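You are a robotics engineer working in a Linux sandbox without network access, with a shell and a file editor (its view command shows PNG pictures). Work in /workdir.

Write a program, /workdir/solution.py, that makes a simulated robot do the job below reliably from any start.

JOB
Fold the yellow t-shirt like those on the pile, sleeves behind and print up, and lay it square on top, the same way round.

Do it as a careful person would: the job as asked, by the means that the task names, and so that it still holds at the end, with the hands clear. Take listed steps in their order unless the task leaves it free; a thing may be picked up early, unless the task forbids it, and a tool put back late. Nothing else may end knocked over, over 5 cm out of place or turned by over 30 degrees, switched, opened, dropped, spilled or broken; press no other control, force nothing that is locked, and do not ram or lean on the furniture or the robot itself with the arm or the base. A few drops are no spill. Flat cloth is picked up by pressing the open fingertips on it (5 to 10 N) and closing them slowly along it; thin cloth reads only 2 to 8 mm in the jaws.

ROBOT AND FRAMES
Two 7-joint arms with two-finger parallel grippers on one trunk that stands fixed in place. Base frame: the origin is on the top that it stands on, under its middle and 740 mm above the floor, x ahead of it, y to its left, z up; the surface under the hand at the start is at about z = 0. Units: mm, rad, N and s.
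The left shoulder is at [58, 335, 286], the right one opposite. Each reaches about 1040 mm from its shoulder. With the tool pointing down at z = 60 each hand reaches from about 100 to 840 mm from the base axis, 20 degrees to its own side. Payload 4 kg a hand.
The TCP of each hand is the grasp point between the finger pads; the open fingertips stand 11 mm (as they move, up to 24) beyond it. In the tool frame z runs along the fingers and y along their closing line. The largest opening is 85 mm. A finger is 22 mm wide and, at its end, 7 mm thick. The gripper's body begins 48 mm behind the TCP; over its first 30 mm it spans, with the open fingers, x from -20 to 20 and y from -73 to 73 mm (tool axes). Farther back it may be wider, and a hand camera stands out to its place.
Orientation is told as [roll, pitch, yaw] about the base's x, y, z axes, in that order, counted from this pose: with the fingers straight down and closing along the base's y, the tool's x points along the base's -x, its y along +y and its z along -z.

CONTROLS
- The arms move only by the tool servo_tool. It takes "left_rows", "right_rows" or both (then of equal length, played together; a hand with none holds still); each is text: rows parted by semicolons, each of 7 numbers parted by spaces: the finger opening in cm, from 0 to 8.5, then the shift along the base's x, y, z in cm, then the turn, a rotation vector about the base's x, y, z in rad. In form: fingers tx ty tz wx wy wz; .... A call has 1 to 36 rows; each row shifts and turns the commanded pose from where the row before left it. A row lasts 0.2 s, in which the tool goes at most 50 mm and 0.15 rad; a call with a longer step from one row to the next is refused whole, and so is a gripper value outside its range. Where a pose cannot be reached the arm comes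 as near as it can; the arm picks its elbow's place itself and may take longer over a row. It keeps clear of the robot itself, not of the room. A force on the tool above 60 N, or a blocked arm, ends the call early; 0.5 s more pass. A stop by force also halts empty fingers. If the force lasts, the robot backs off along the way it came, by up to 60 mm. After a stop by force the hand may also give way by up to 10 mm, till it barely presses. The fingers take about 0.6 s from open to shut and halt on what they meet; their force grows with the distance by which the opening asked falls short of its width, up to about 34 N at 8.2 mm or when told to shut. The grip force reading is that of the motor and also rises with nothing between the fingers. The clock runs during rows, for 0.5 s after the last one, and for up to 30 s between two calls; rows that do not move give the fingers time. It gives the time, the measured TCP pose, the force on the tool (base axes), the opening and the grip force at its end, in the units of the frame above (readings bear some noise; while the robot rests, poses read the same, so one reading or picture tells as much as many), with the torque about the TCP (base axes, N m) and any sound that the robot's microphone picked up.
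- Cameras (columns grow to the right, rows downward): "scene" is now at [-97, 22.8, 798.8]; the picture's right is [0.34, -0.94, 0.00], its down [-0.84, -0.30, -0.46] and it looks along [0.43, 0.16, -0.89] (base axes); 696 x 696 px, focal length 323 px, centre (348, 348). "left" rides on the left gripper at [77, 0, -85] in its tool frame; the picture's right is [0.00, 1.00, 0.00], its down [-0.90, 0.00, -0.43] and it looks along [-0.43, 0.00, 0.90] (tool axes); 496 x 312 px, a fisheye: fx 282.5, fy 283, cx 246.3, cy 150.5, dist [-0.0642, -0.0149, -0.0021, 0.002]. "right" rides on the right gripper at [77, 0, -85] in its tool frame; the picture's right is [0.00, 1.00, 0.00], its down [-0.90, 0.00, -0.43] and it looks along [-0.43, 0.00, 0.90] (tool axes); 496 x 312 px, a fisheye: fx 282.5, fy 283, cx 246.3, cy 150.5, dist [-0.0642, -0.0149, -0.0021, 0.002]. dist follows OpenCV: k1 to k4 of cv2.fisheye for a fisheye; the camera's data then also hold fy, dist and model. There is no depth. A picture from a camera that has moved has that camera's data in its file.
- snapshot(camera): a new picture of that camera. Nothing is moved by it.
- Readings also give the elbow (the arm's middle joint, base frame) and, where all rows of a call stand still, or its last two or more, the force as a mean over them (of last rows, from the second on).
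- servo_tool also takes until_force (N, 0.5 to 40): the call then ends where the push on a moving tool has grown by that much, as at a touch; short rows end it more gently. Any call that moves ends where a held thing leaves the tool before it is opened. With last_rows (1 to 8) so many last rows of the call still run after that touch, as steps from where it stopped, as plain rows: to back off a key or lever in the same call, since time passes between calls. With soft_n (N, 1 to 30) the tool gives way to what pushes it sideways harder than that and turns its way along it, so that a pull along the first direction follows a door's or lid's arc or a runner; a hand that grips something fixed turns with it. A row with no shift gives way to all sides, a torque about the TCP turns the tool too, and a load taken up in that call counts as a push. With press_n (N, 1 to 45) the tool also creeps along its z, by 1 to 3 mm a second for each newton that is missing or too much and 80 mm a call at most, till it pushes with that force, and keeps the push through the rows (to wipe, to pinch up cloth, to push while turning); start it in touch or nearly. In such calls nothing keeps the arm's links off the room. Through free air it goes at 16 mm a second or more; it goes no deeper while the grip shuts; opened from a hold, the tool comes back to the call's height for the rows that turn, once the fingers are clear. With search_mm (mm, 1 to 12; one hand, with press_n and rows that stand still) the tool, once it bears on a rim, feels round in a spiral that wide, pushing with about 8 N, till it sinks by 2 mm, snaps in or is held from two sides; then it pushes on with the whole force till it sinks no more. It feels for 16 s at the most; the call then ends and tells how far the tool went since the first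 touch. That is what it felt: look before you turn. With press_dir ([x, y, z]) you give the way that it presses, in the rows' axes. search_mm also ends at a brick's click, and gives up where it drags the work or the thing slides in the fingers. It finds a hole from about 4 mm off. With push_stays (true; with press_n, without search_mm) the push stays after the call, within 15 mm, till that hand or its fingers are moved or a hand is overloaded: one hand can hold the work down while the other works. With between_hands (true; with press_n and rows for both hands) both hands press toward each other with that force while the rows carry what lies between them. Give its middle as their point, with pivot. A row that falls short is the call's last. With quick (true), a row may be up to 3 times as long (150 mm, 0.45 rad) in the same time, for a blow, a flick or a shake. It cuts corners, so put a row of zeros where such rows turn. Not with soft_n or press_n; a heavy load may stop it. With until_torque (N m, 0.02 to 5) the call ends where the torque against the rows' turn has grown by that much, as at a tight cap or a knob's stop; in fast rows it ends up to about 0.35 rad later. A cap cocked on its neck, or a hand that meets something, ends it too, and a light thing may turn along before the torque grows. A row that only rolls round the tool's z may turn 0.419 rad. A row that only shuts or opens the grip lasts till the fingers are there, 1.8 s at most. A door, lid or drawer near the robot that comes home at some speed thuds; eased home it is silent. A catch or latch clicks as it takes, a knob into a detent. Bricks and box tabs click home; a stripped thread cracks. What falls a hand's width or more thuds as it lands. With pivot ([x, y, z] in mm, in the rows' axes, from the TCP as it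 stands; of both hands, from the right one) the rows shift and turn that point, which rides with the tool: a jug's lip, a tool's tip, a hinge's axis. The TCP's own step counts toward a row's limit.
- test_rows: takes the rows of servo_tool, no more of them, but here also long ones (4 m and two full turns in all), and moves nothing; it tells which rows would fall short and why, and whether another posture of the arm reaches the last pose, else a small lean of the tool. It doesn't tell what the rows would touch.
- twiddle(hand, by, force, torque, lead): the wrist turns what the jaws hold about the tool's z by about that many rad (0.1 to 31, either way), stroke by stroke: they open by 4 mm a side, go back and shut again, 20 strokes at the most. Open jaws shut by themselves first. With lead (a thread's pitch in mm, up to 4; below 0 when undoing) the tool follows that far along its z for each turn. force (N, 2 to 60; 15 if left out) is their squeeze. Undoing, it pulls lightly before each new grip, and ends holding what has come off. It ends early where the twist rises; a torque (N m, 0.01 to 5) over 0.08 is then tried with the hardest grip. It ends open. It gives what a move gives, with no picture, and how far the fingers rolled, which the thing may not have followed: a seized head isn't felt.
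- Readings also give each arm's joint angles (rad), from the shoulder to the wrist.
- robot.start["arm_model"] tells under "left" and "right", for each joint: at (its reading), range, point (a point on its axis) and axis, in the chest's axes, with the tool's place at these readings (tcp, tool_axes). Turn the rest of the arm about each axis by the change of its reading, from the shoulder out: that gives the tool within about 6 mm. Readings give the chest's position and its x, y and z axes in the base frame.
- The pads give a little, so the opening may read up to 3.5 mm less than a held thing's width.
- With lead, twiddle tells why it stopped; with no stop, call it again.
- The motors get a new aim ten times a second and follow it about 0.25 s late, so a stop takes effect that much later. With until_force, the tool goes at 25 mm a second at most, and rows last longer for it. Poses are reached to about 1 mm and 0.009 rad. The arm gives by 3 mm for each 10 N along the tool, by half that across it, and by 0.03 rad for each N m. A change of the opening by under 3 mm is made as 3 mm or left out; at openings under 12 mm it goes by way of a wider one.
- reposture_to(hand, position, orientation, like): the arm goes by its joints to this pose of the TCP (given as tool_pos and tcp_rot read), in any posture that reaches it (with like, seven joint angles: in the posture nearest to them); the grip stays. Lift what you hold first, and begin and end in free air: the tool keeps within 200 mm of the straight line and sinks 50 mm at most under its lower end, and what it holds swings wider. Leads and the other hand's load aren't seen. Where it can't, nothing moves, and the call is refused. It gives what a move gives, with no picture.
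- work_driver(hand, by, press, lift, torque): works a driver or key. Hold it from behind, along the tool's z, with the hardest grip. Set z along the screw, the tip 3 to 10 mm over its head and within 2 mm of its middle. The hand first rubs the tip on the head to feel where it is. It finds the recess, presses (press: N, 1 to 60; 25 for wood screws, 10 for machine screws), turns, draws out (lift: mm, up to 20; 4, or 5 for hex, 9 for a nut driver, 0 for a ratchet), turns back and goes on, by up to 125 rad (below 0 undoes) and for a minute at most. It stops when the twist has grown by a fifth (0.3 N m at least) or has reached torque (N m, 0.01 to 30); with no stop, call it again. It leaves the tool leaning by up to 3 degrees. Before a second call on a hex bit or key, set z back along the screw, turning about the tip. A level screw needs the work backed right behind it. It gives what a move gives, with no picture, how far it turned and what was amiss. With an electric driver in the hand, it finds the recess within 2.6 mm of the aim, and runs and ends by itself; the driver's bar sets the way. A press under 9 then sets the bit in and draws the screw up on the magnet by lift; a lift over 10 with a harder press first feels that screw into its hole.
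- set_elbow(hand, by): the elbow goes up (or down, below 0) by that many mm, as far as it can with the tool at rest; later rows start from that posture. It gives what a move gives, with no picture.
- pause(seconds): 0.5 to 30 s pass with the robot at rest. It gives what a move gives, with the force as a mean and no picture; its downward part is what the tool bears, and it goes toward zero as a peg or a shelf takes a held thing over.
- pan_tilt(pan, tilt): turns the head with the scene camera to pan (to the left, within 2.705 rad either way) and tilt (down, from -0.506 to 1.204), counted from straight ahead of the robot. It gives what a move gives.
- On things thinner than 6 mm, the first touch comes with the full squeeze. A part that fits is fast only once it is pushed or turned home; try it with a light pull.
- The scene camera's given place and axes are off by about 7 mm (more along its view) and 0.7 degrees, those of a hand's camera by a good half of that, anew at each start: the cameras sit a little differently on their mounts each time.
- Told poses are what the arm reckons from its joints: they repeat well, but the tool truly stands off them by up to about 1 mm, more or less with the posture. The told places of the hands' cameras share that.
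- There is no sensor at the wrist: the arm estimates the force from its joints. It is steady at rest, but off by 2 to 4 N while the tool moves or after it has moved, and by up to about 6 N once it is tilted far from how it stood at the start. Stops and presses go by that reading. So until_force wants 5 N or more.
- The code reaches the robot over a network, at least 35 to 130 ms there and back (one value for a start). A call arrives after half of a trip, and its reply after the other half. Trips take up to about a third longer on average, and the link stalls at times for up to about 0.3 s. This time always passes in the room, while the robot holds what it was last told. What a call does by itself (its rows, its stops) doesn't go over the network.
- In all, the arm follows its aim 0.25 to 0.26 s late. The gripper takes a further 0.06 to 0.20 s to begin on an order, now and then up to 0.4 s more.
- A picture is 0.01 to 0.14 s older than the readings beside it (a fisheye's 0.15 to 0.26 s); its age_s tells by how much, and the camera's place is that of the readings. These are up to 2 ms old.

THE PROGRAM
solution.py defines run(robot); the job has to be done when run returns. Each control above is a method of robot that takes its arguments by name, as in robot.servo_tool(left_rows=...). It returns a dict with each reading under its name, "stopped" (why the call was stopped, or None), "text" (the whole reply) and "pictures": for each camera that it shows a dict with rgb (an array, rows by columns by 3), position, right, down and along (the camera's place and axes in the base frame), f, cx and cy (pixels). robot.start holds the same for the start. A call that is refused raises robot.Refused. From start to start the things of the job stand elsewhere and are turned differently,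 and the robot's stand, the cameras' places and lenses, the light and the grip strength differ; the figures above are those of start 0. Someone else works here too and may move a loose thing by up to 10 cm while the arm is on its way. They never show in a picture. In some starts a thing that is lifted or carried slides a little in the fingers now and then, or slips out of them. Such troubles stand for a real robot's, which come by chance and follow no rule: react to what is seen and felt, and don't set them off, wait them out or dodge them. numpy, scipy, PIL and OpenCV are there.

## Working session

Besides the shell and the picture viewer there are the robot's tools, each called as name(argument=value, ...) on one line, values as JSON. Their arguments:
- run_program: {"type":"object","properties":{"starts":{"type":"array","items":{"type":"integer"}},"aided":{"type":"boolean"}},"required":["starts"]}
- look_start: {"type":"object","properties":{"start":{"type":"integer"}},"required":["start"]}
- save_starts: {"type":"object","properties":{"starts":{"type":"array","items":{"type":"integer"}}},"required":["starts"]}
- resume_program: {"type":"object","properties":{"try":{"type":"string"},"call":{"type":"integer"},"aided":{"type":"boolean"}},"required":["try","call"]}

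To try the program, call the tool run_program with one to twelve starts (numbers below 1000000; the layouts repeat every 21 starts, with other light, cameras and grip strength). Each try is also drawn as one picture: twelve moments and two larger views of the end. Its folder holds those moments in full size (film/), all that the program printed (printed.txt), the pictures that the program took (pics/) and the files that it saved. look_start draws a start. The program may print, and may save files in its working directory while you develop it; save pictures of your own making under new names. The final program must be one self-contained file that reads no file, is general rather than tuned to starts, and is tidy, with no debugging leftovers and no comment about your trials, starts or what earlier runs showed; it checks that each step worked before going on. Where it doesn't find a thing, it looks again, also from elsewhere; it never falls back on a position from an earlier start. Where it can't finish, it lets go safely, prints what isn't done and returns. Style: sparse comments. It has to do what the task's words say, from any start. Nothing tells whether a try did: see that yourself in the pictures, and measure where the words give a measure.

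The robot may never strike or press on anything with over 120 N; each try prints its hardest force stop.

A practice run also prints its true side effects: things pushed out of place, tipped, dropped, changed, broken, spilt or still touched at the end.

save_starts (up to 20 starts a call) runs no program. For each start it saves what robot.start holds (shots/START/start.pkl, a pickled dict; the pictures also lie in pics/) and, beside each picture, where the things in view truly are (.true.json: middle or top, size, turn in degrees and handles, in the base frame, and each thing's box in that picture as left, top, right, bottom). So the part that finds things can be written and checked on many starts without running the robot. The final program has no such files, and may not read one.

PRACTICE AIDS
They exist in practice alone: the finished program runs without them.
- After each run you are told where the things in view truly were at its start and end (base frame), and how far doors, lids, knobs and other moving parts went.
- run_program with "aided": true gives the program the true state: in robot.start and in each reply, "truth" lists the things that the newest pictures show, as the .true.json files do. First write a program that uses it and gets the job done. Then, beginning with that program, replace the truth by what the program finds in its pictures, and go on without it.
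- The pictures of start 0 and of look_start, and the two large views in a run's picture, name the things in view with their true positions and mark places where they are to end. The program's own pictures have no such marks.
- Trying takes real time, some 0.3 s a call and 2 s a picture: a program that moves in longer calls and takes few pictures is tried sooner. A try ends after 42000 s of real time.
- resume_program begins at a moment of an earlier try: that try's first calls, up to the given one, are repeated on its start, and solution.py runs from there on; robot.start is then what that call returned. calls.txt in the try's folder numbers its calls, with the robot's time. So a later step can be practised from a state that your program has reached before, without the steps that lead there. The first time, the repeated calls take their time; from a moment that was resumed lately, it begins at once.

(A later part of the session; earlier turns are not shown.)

View /workdir/v/a.png

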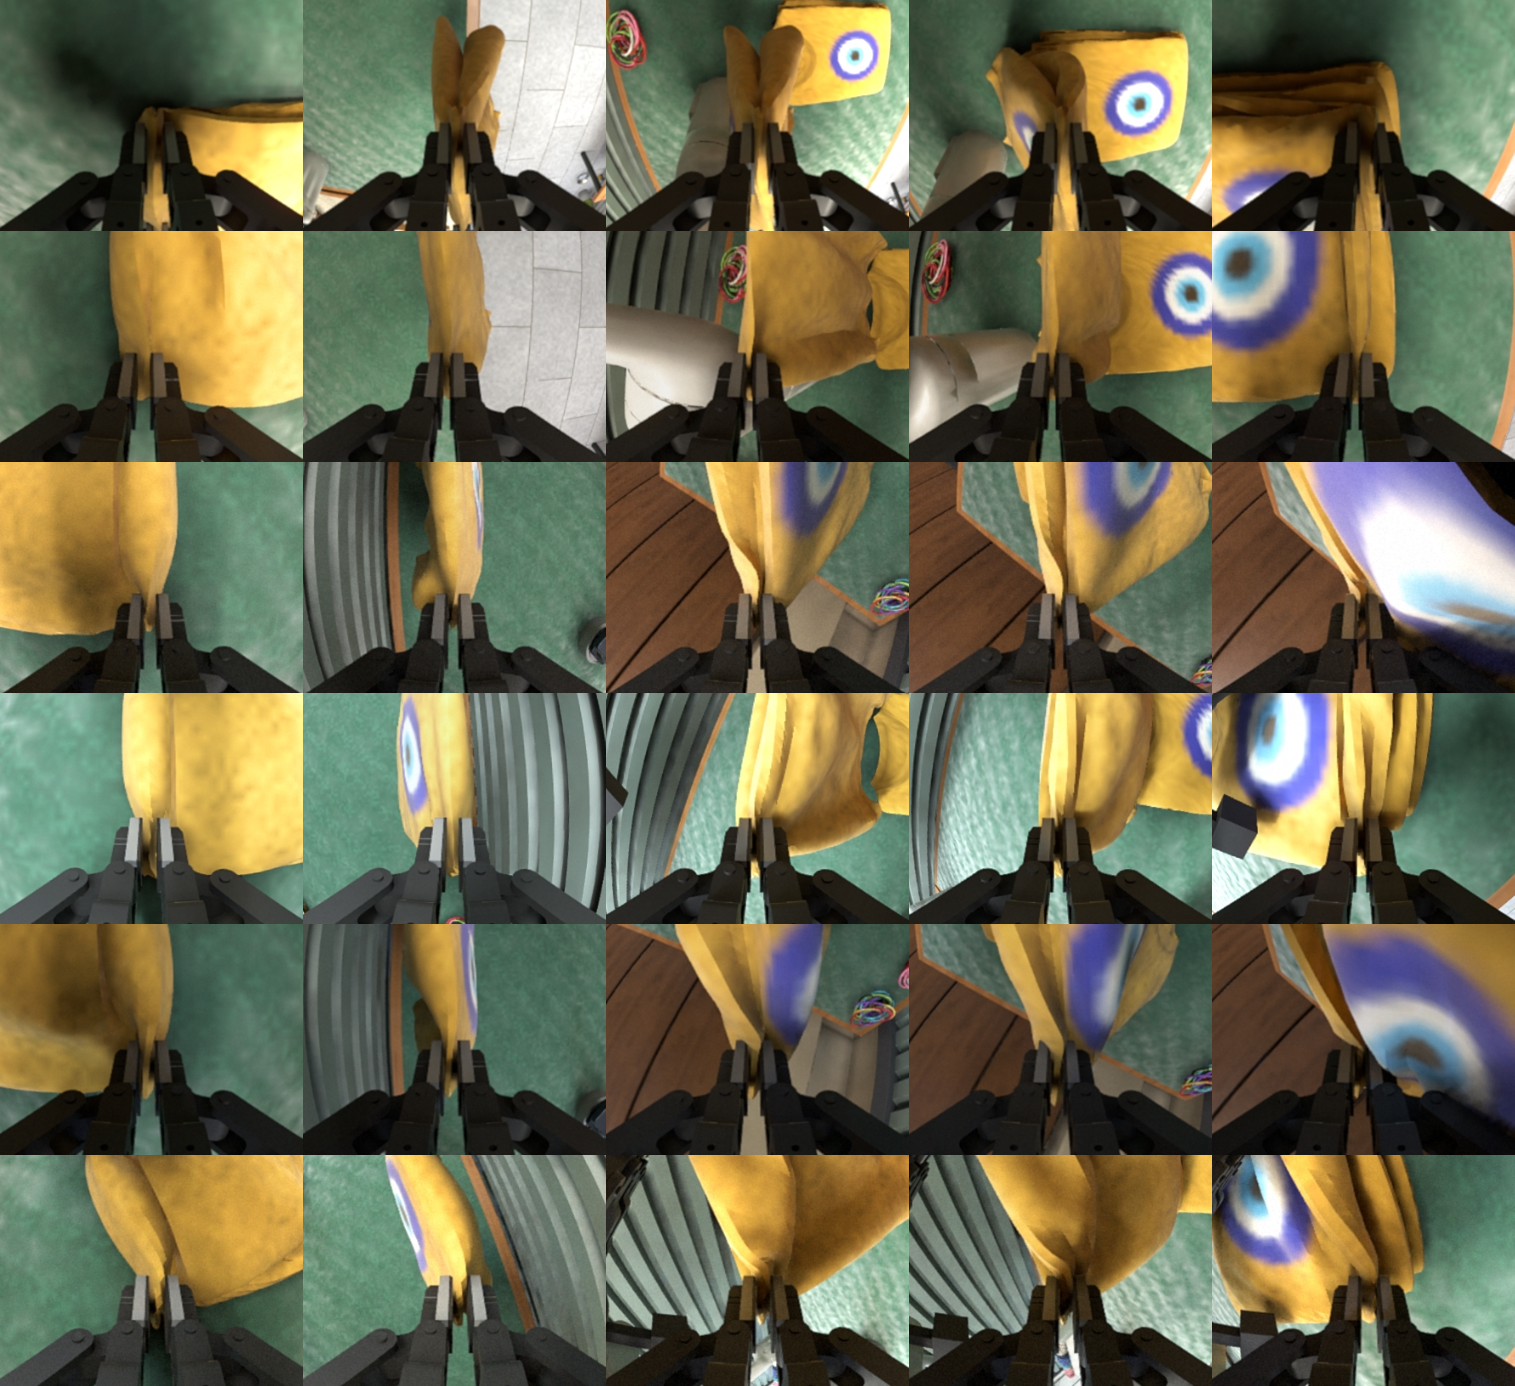

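```bash
cd /workdir && wc -l src/*.py && cat src/a_geom.py
```

```text
  349 src/a_geom.py
  135 src/b_room.py
  439 src/c_arms.py
  194 src/d_cloth.py
  389 src/e_job.py
 1506 total
"""Spread the crumpled t-shirt face down, fold it like those on the pile and lay it on top.

Lengths are in mm, in the base frame. A hand's pose is the array
[x, y, z of the fingertips, heading of the hand's camera side, lean x, lean y, opening],
where the lean is the way the fingers point, times their angle from straight down.
"""
import contextlib
import itertools

import cv2
import numpy as np
from scipy import ndimage, optimize
from scipy.spatial.transform import Rotation

HANDS = ("left", "right")
OTHER = {"left": "right", "right": "left"}
SENSE = {"left": -1, "right": 1}
SHOULDER = {"left": np.array([60.0, 330.0, 286.0]), "right": np.array([60.0, -330.0, 286.0])}
UPPER_ARM, FOREARM, HAND, TIP = 421.0, 314.0, 334.0, 24.0
UP = np.array([0.0, 0.0, 1.0])

# The garment, as (u, v): across from its middle and up from its hem.
HALF_WIDTH, LENGTH = 158.0, 436.0
HALF_OUTLINE = np.array([(0, 0), (158, 0), (163, 259), (201, 255), (238, 332), (128, 400),
                         (63, 427), (50, 435), (25, 427), (0, 425)], float)
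OUTLINE = np.vstack([HALF_OUTLINE, HALF_OUTLINE[-2:0:-1] * (-1, 1)])
PRINT_RADIUS = 48.0
# A folded one, as (u, v) from the middle of its print.
PACK_HALF_WIDTH, PACK_FOLD, PACK_SHOULDER, PACK_TOP, PACK_HEIGHT = 92.0, -74.0, 128.0, 146.0, 21.0


class Setback(Exception):
    """A step did not work, but the job can be taken up again."""


class Stuck(Exception):
    """The job cannot be finished."""


# ---------------------------------------------------------------- geometry

def norm(v):
    return np.sqrt((np.asarray(v) ** 2).sum(-1))


def unit(v):
    return np.asarray(v) / (norm(v)[..., None] + 1e-9)


def dot(a, b):
    return (a * b).sum(-1)


def heading(v):
    return np.arctan2(v[..., 1], v[..., 0])


def way(angle):
    return np.stack([np.cos(angle), np.sin(angle)], -1)


def perp(v):
    return np.stack([-v[..., 1], v[..., 0]], -1)


def wrap(angle, period=2 * np.pi):
    return (angle + period / 2) % period - period / 2


def over(excess, scale):
    """Cost of going over a limit."""
    return (np.maximum(excess, 0) / scale) ** 2


def lifted(xy, z):
    xy = np.asarray(xy, float)
    return np.concatenate([xy, np.full(xy.shape[:-1] + (1,), float(z))], -1)


def grid(*axes):
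    return np.stack(np.meshgrid(*axes, indexing="ij"), -1).reshape(-1, len(axes))


def along_line(points, step):
    """Evenly spaced points on a polyline."""
    points = np.asarray(points, float)
    run = np.r_[0, np.cumsum(norm(np.diff(points, axis=0)))]
    at = np.arange(0, run[-1], step)
    return np.stack([np.interp(at, run, column) for column in points.T], -1)


def gap_to_segment(p, a, b):
    share = np.clip(dot(p - a, b - a) / (dot(b - a, b - a) + 1e-9), 0, 1)
    return norm(p - a - (b - a) * share[..., None])


class Frame:
    """A place and direction on the table, or an array of them; v runs toward the collar."""

    def __init__(self, origin, angle):
        self.origin, self.angle = np.asarray(origin, float), angle
        self.v = way(angle)
        self.u = perp(self.v)

    def __call__(self, u, v):
        return self.origin + self.u * u + self.v * v

    def __getitem__(self, index):
        return Frame(self.origin[index], self.angle[index])

    def world(self, uv):
        uv = np.asarray(uv, float)
        return self(uv[..., :1], uv[..., 1:])

    def local(self, xy):
        return np.stack([dot(xy - self.origin, self.u), dot(xy - self.origin, self.v)], -1)


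# ---------------------------------------------------------------- arm model

BALL_RADII = np.array([18, 28, 28, 26, 26, 42, 42, 42, 48, 44, 46, 68, 52, 52, 62, 50, 50], float)
FINGERS, CAMERA, WRIST, ELBOW, MOVING = 0, slice(3, 5), 8, 11, 13


def pose(xy, z, yaw, opening=0.0, lean=(0.0, 0.0)):
    return np.array([xy[0], xy[1], z, yaw, lean[0], lean[1], opening], float)


def azimuth(hand, xy):
    return heading(np.asarray(xy)[..., :2] - SHOULDER[hand][:2])


def tool_axes(p):
    angle = norm(p[..., 4:6])[..., None]
    toward, side = unit(p[..., 4:6]), way(p[..., 3])
    part = dot(side, toward)[..., None]
    x = np.concatenate([side + toward * part * (np.cos(angle) - 1), part * np.sin(angle)], -1)
    z = np.concatenate([toward * np.sin(angle), -np.cos(angle)], -1)
    return x, np.cross(z, x), z


def arm_balls(hand, p, sway=0.0):
    """Centres of the balls that stand for the arm, from the fingers down; the elbow sways from its highest place."""
    x, y, z = tool_axes(p)
    tip, shoulder = p[..., :3], SHOULDER[hand]
    wrist = tip - HAND * z
    span, out = norm(wrist - shoulder)[..., None], unit(wrist - shoulder)
    foot = (span ** 2 + UPPER_ARM ** 2 - FOREARM ** 2) / (2 * span)
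    rise = np.sqrt(np.maximum(UPPER_ARM ** 2 - foot ** 2, 0))
    elbow = shoulder + out * foot + unit(UP - out * out[..., 2:]) * rise + sway
    knuckle, camera = tip - 95 * z, tip - 122 * z + 80 * x
    balls = [tip - 30 * z, knuckle + 42 * y, knuckle - 42 * y, camera + 26 * y, camera - 26 * y,
             tip - 150 * z, tip - 210 * z, tip - 275 * z,
             wrist, (2 * wrist + elbow) / 3, (wrist + 2 * elbow) / 3,
             elbow, (2 * elbow + shoulder) / 3, (elbow + 2 * shoulder) / 3,
             shoulder, shoulder - 100 * UP, shoulder - 200 * UP]
    return np.stack(np.broadcast_arrays(*balls), -2)


def joint_cost(hand, p, balls):
    """How near a pose takes the joints to their ends."""
    wrist = balls[..., WRIST, :]
    span = wrist - SHOULDER[hand]
    bend = np.arccos(np.clip(dot(unit(wrist - balls[..., ELBOW, :]), unit(p[..., :3] - wrist)), -1, 1))
    return (over(norm(span) - 700, 9) + over(275 - norm(span), 8) + over(160 - norm(span[..., :2]), 12)
            + over(bend - 1.88, 0.04) + over(np.abs(p[..., 3] - heading(span)) - 2.55, 0.15))


def clash_cost(balls, others, radii):
    squares = ((balls[..., :MOVING, :] ** 2).sum(-1)[..., None] + (others ** 2).sum(-1)[..., None, :]
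               - 2 * balls[..., :MOVING, :] @ np.swapaxes(others, -1, -2))
    gaps = np.sqrt(np.maximum(squares, 0)) - BALL_RADII[:MOVING, None] - radii
    return over(20 - gaps.min((-1, -2)), 9)


class Chain:
    """An arm's joints. The robot turns them as little as it can, so their course can be foreseen."""

    def __init__(self, model, chest):
        self.at, self.limits = np.array(model["at"]), np.array(model["range"])
        self.points = np.array([*model["point"], model["tcp"]]) + chest
        self.axes, self.tool = unit(model["axis"]), np.array(model["tool_axes"])

    def place(self, joints):
        """A point on each joint and the TCP, the joints' axes, and the tool's axes."""
        turns = Rotation.from_rotvec(self.axes * (joints - self.at)[:, None]).as_matrix()
        turns = np.array(list(itertools.accumulate(turns, np.matmul)))
        links = (turns @ np.diff(self.points, axis=0)[..., None])[..., 0]
        return np.cumsum([self.points[0], *links], 0), (turns @ self.axes[..., None])[..., 0], self.tool @ turns[-1].T

    def course(self, joints, path):
        """The elbow's place and the strain on the joints at each node."""
        elbows, strain = [], []
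        for a, b in zip([path[0], *path], path):
            count = 1 + int(max(norm(b[:3] - a[:3]) / 35, norm(b[3:6] - a[3:6]) / 0.2))
            poses = np.vstack([np.linspace(a, b, count + 1)[1:], b])
            for p, goal in zip(poses, np.stack(tool_axes(poses), 1)):
                points, axes, tool = self.place(joints)
                miss = np.r_[(p[:3] - TIP * goal[2] - points[-1]) / 1000, np.cross(tool, goal).sum(0) / 2]
                effect = np.c_[np.cross(axes, points[-1] - points[:-1]) / 1000, axes]
                joints = joints + effect @ np.linalg.solve(effect.T @ effect + 1e-4 * np.eye(6), miss)
            elbows.append(points[3])
            strain.append(over(np.abs(joints - self.limits.mean(1)) - np.ptp(self.limits, axis=1) / 2 + 0.1, 0.03).sum())
        return np.array(elbows), np.array(strain)


# ---------------------------------------------------------------- pictures

FELT = np.array([-0.27, 0.23])


def project(camera, points):
    """Pixel columns and rows of points; the camera's place and axes may be arrays."""
    ray = points - np.asarray(camera["position"], float)
    x, y, z = (dot(ray, np.asarray(camera[axis], float)) for axis in ("right", "down", "along"))
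    off = np.hypot(x, y) + 1e-9
    angle = np.minimum(np.arctan2(off, z), 1.4)
    if camera.get("model") == "fisheye":
        radius = angle * (1 + sum(k * angle ** (2 * i + 2) for i, k in enumerate(camera["dist"])))
    else:
        radius = np.tan(angle)
    return (camera["cx"] + camera["f"] * radius * x / off,
            camera["cy"] + camera.get("fy", camera["f"]) * radius * y / off)


def in_sight(camera, column, row):
    """Inside the picture, and in a hand's picture not behind its open fingers."""
    rows, columns = camera["rgb"].shape[:2]
    inside = (column > 2) & (column < columns - 3) & (row > 2) & (row < rows - 3)
    if camera.get("model") == "fisheye":
        aside = np.abs(column - camera["cx"])
        inside &= (aside < 205) & ((row < camera["cy"] + 30) | (aside < 76))
    return inside


def unhidden(camera, points):
    """Which points are not behind the robot, given as rows of x, y, z, radius."""
    eye, robot = np.asarray(camera["position"], float), camera["robot"]
    reach = norm(robot[:, :3] - eye)
    cone = np.sqrt(1 - np.minimum((robot[:, 3] + 8) / reach, 0.9) ** 2)
    rays = points - eye
    return ~((unit(rays) @ unit(robot[:, :3] - eye).T > cone) & (norm(rays)[..., None] > reach - 50)).any(-1)


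def sharpness(camera, points):
    """How well a camera shows points of the table: 1 straight below it from 400 mm."""
    ray = np.asarray(camera["position"], float) - points
    return 400 * ray[..., 2] ** 2 / norm(ray) ** 3


def chroma(rgb):
    logs = np.log(rgb.astype(np.float32) + 4)
    return logs[..., 0] - logs[..., 1], logs[..., 1] - logs[..., 2]


def balanced(rgb):
    """The picture with its colour cast taken out, going by the felt."""
    red, green = chroma(rgb[::4, ::4])
    felt = (red < -0.12) & (green > 0) & (rgb[::4, ::4, 1] > 50)
    if felt.mean() < 0.03:
        return rgb
    gains = np.exp([FELT[0] - np.median(red[felt]), 0, np.median(green[felt]) - FELT[1]])
    return (rgb * gains / gains.max()).astype(np.uint8)


def disc(radius):
    return cv2.getStructuringElement(cv2.MORPH_ELLIPSE, (2 * int(radius) + 1,) * 2)


def pieces(mask, least):
    """The connected parts of a mask that have at least so many pixels, largest first."""
    _, labels, stats, _ = cv2.connectedComponentsWithStats(mask.astype(np.uint8))
    areas = stats[1:, cv2.CC_STAT_AREA]
    return [labels == i + 1 for i in np.argsort(-areas) if areas[i] >= least]


class TopView:
    """A level plane as seen from straight above, pieced together from pictures."""

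    def __init__(self, low, high, z, step):
        self.low, self.z, self.step = np.asarray(low, float), z, step
        xy = np.meshgrid(np.arange(low[0], high[0], step), np.arange(low[1], high[1], step))
        self.xy = np.stack(xy, -1).astype(np.float32)
        self.rgb = np.zeros(self.xy.shape[:2] + (3,), np.uint8)
        self.quality = np.zeros(self.xy.shape[:2], np.float32)
        self.bare = np.zeros(self.xy.shape[:2], bool)

    def add(self, camera, weight=1.0):
        points = lifted(self.xy, self.z)
        column, row = (a.astype(np.float32) for a in project(camera, points))
        skip = max(int(8 / self.step), 1)
        clear = cv2.resize(unhidden(camera, points[::skip, ::skip]).astype(np.uint8), self.quality.shape[::-1])
        quality = weight * sharpness(camera, points) * in_sight(camera, column, row) * clear
        better = quality > self.quality * 1.5
        rgb = cv2.remap(camera["rgb"], column, row, cv2.INTER_CUBIC)
        self.rgb[better], self.quality[better] = rgb[better], quality[better]
        self.bare |= (quality > 0.2) & (chroma(cv2.blur(rgb, (3, 3)))[0] < FELT[0] / 2)
        return better

    def pixel(self, xy):
        return (np.asarray(xy, float) - self.low) / self.step

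    def read(self, image, xy):
        where = self.pixel(xy)
        return ndimage.map_coordinates(image, [where[..., 1], where[..., 0]], np.float32, order=1, mode="nearest")

    def polygon(self, xy):
        mask = np.zeros(self.quality.shape, np.uint8)
        return cv2.fillPoly(mask, [np.round(self.pixel(xy)).astype(np.int32)], 1) > 0

    def grown(self, mask, by):
        return self.distance(mask) <= by

    def distance(self, mask):
        """Signed distance from a mask, below zero inside it."""
        inside = mask.astype(np.uint8)
        pixels = cv2.distanceTransform(1 - inside, cv2.DIST_L2, 5) - cv2.distanceTransform(inside, cv2.DIST_L2, 5)
        return self.step * np.clip(pixels, -1e4, 1e4)

    def colours(self):
        return chroma(cv2.GaussianBlur(self.rgb, (0, 0), max(0.6, 1.2 / self.step)))

    def yellow(self):
        red, green = self.colours()
        plain = (red > -0.07) & (green > 0.39) & (green - 1.3 * red > 0.28) & (self.rgb[..., 0] > 45)
        glaring = (self.rgb[..., :2].min(-1) > 212) & (green > 0.2) & (green - 2 * red > 0.2)
        return plain | glaring

    def blue(self):
        red, green = self.colours()
        return (green < -0.25) & (np.abs(red - 0.05) < 0.4) & (self.rgb[..., 2] > 60)

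    def hull(self, points):
        return self.polygon(cv2.convexHull(np.float32(points))[:, 0])

    def garments(self):
        """Yellow cloth together with its prints."""
        cloth = self.yellow()
        near = self.grown(cloth, 9)
        for ring in pieces(self.blue(), 120 / self.step ** 2):
            if near[ring].mean() > 0.15:
                cloth |= self.grown(self.hull(self.xy[ring]), 2)
        return cv2.morphologyEx(cloth.astype(np.uint8), cv2.MORPH_CLOSE, disc(2.6 / self.step)) > 0

    def footprint(self, place):
        """The garments at this place, less their flanks, which some picture shows to be felt."""
        solid = cv2.morphologyEx((self.garments() & ~self.bare).astype(np.uint8), cv2.MORPH_OPEN, disc(3 / self.step))
        near = norm(self.xy - place) < 80
        return ndimage.binary_fill_holes(sum((part for part in pieces(solid, 500) if part[near].any()), near))
```

```bash
cd /workdir && cat src/b_room.py
```

```text
# ---------------------------------------------------------------- the room

MAST = np.array([(0, 0, 20, 54), (0, 0, 90, 32), (0, 0, 150, 32), (0, 0, 210, 32), (5, 0, 270, 34),
                 (-50, 0, 330, 30), (-70, 0, 400, 30), (-85, 0, 470, 30)], float)
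RIM = 22.0


class Room:
    """The table, what stands round it and what lies on it."""

    def __init__(self, pictures):
        view = TopView((-700, -1150), (1100, 1150), 0, 4)
        for picture in pictures:
            view.add(picture)
        red, green = view.colours()
        greenish = (red < -0.12) & (green > 0.08) & (norm(view.xy - (250, 0)) < 400)
        if greenish.sum() < 2000:
            raise Stuck("the table is not in sight")
        unlike = np.hypot(red - np.median(red[greenish]), green - np.median(green[greenish]))
        felt = cv2.morphologyEx((unlike < 0.13).astype(np.uint8), cv2.MORPH_OPEN, disc(2))
        parts = [part for part in pieces(felt, 600) if np.median(unlike[part]) < 0.075]
        centre, size, turn = cv2.minAreaRect(view.xy[np.any(parts, 0)])
        angle = np.radians(turn) + (size[0] < size[1]) * np.pi / 2
        self.normals = way(angle + np.arange(4) * np.pi / 2)
        self.edges = self.normals @ centre + np.tile([max(size), min(size)], 2) / 2
        corners = cv2.boxPoints((centre, size, turn))
        self.low, self.high = corners.min(0) - 80, corners.max(0) + 80

        # A long side counts as walled unless grey floor shows beyond it; a near wall takes on the felt's green.
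        tint = [self.tint_beyond(view, green - red, side) for side in (1, 3)]
        self.open = np.array([False, tint[0] < tint[1] - 0.08, False, tint[1] < tint[0] - 0.08])
        self.walls = self.edges + np.where(self.open, 400, [130, 32, 130, 32])

        bare = ~view.grown(view.quality == 0, 16) & (self.beyond_edge(view.xy).max(-1) < -14)
        for garment in pieces(view.yellow(), 250):
            bare &= ~view.grown(view.hull(view.xy[garment]), 30)
        coloured = bare & (unlike > 0.3) & (np.hypot(red, green) > 0.3)
        self.clutter = [view.xy[part] for part in pieces(view.grown(coloured, 12), 150)]

        self.map = TopView(self.low - 200, self.high + 200, 0, 10)
        self.pile = None
        self.chart()

    def beyond_edge(self, xy):
        return xy @ self.normals.T - self.edges

    def tint_beyond(self, view, greenness, side):
        band = Frame(self.normals[side] * self.edges[side], heading(self.normals[side]))
        places = band.world(grid(np.arange(-450, 450, 10), np.arange(50, 200, 10)))
        places = places[view.read(view.quality, places) > 0.01]
        return np.median(view.read(greenness, places)) if len(places) > 100 else np.nan

    def note_pile(self, pile, top):
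        self.pile, self.pile_top = pile, top
        self.chart()

    def pile_outline(self, margin=0.0):
        side = PACK_HALF_WIDTH + margin
        return self.pile.world([(-side, PACK_FOLD - margin), (side, PACK_FOLD - margin),
                                (side, PACK_TOP + margin), (-side, PACK_TOP + margin)])

    def chart(self):
        """Maps of how high things stand, and of what it costs to lay, pinch, carry and heap cloth at a place."""
        xy = self.map.xy
        taken = norm(xy - MAST[0, :2]) < 58
        for hand in HANDS:
            taken |= norm(xy - SHOULDER[hand][:2]) < 50
        self.height = np.full(taken.shape, -50.0, np.float32)
        things = [(points, 25) for points in self.clutter]
        if self.pile is not None:
            things.append((self.pile_outline(3), self.pile_top))
        for points, top in things:
            taken |= self.map.hull(points)
            self.height[self.map.grown(self.map.hull(points), 25)] = top
        room, beyond = self.map.distance(taken), self.beyond_edge(xy)
        self.cloth_cost = (over(32 - room, 20) + over(70 - xy[..., 0], 90)
                           + over(beyond - np.where(self.open, 5, -15), np.where(self.open, 50, 18)).sum(-1))
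        self.pinch_cost = over(70 - room, 22) + over(beyond + np.where(self.open, 15, 45), 20).sum(-1)
        self.fall_cost = over(beyond[..., self.walls - self.edges > 60] + 110, 45).sum(-1)
        self.heap_cost = self.fall_cost + over(170 - room, 35) + over(beyond.max(-1) + 150, 35) + over(200 - xy[..., 0], 40)

    def lookup(self, table, xy):
        where = np.clip(np.round(self.map.pixel(xy)).astype(int), 0, np.array(table.shape[1::-1]) - 1)
        return table[where[..., 1], where[..., 0]]

    def intrusion(self, balls):
        """How far an arm reaches into the margin kept from the walls and the table top."""
        moving, radii = balls[..., :MOVING - 1, :], BALL_RADII[:MOVING - 1]
        walls = (moving[..., :2] @ self.normals.T - self.walls).max(-1) + radii + 20 * (np.arange(MOVING - 1) == ELBOW)
        return np.maximum(walls.max(-1), (radii + 25 - moving[..., 2])[..., 1:].max(-1))

    def widen_margin(self, balls):
        """Takes the wall nearest to a blocked arm to be nearer still."""
        depth = (balls[:MOVING, :2] @ self.normals.T - self.walls + BALL_RADII[:MOVING, None]).max(0)
        if depth.max() > -60:
            self.walls[depth.argmax()] += min(depth.max(), 0) - 15

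    def pose_cost(self, hand, p, balls):
        fixed = np.vstack([MAST, [(*SHOULDER[OTHER[hand]][:2], z, 52) for z in (46, 126, 206, 286)]])
        gripper = balls[..., :WRIST - 3, :]
        sunk = self.lookup(self.height, gripper[..., :2]) + BALL_RADII[:WRIST - 3] - gripper[..., 2]
        return (joint_cost(hand, p, balls) + over(self.intrusion(balls), 4) + over(sunk.max(-1) + 6, 3)
                + clash_cost(balls, fixed[:, :3], fixed[:, 3]))


# ---------------------------------------------------------------- the pile

def pack_match(view, yellow, centre, angles):
    """How well the outline of a folded shirt round this print fits, for each angle."""
    side = [(s * PACK_HALF_WIDTH, v, s, 0) for s in (-1, 1) for v in np.arange(PACK_FOLD + 10, PACK_SHOULDER - 10, 8)]
    fold = [(u, PACK_FOLD, 0, -1) for u in np.arange(-80, 81, 8)]
    top = [(u, PACK_TOP - 8, 0, 2) for u in np.arange(-60, 61, 12)]
    rim = np.array(side + fold + top)
    frames = Frame(centre, angles[:, None])
    return np.mean([np.sign(-d) * view.read(yellow, frames.world(rim[:, :2] + d * rim[:, 2:])).mean(1)
                    for d in (-14, -8, -3, 3, 8, 14)], 0) * 2


def find_packs(view):
    """Folded shirts with their print up, as (match, frame at the print, radius of the print)."""
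    yellow, found = view.garments().astype(np.float32), []
    blue = cv2.morphologyEx(view.blue().astype(np.uint8), cv2.MORPH_CLOSE, disc(5 / view.step))
    for ring in pieces(blue, 1200 / view.step ** 2):
        hull = cv2.convexHull(view.xy[ring])
        moments = cv2.moments(hull)
        radius = np.sqrt(moments["m00"] / np.pi)
        if not 0.8 < radius / PRINT_RADIUS < 1.3:
            continue
        centre = np.array([moments["m10"], moments["m01"]]) / moments["m00"]
        angles = np.radians(np.arange(0, 360, 0.5))
        match = ndimage.gaussian_filter1d(pack_match(view, yellow, centre, angles), 3, mode="wrap")
        found.append((match.max(), Frame(centre, angles[match.argmax()]), radius))
    return sorted(found, key=lambda pack: -pack[0])
```

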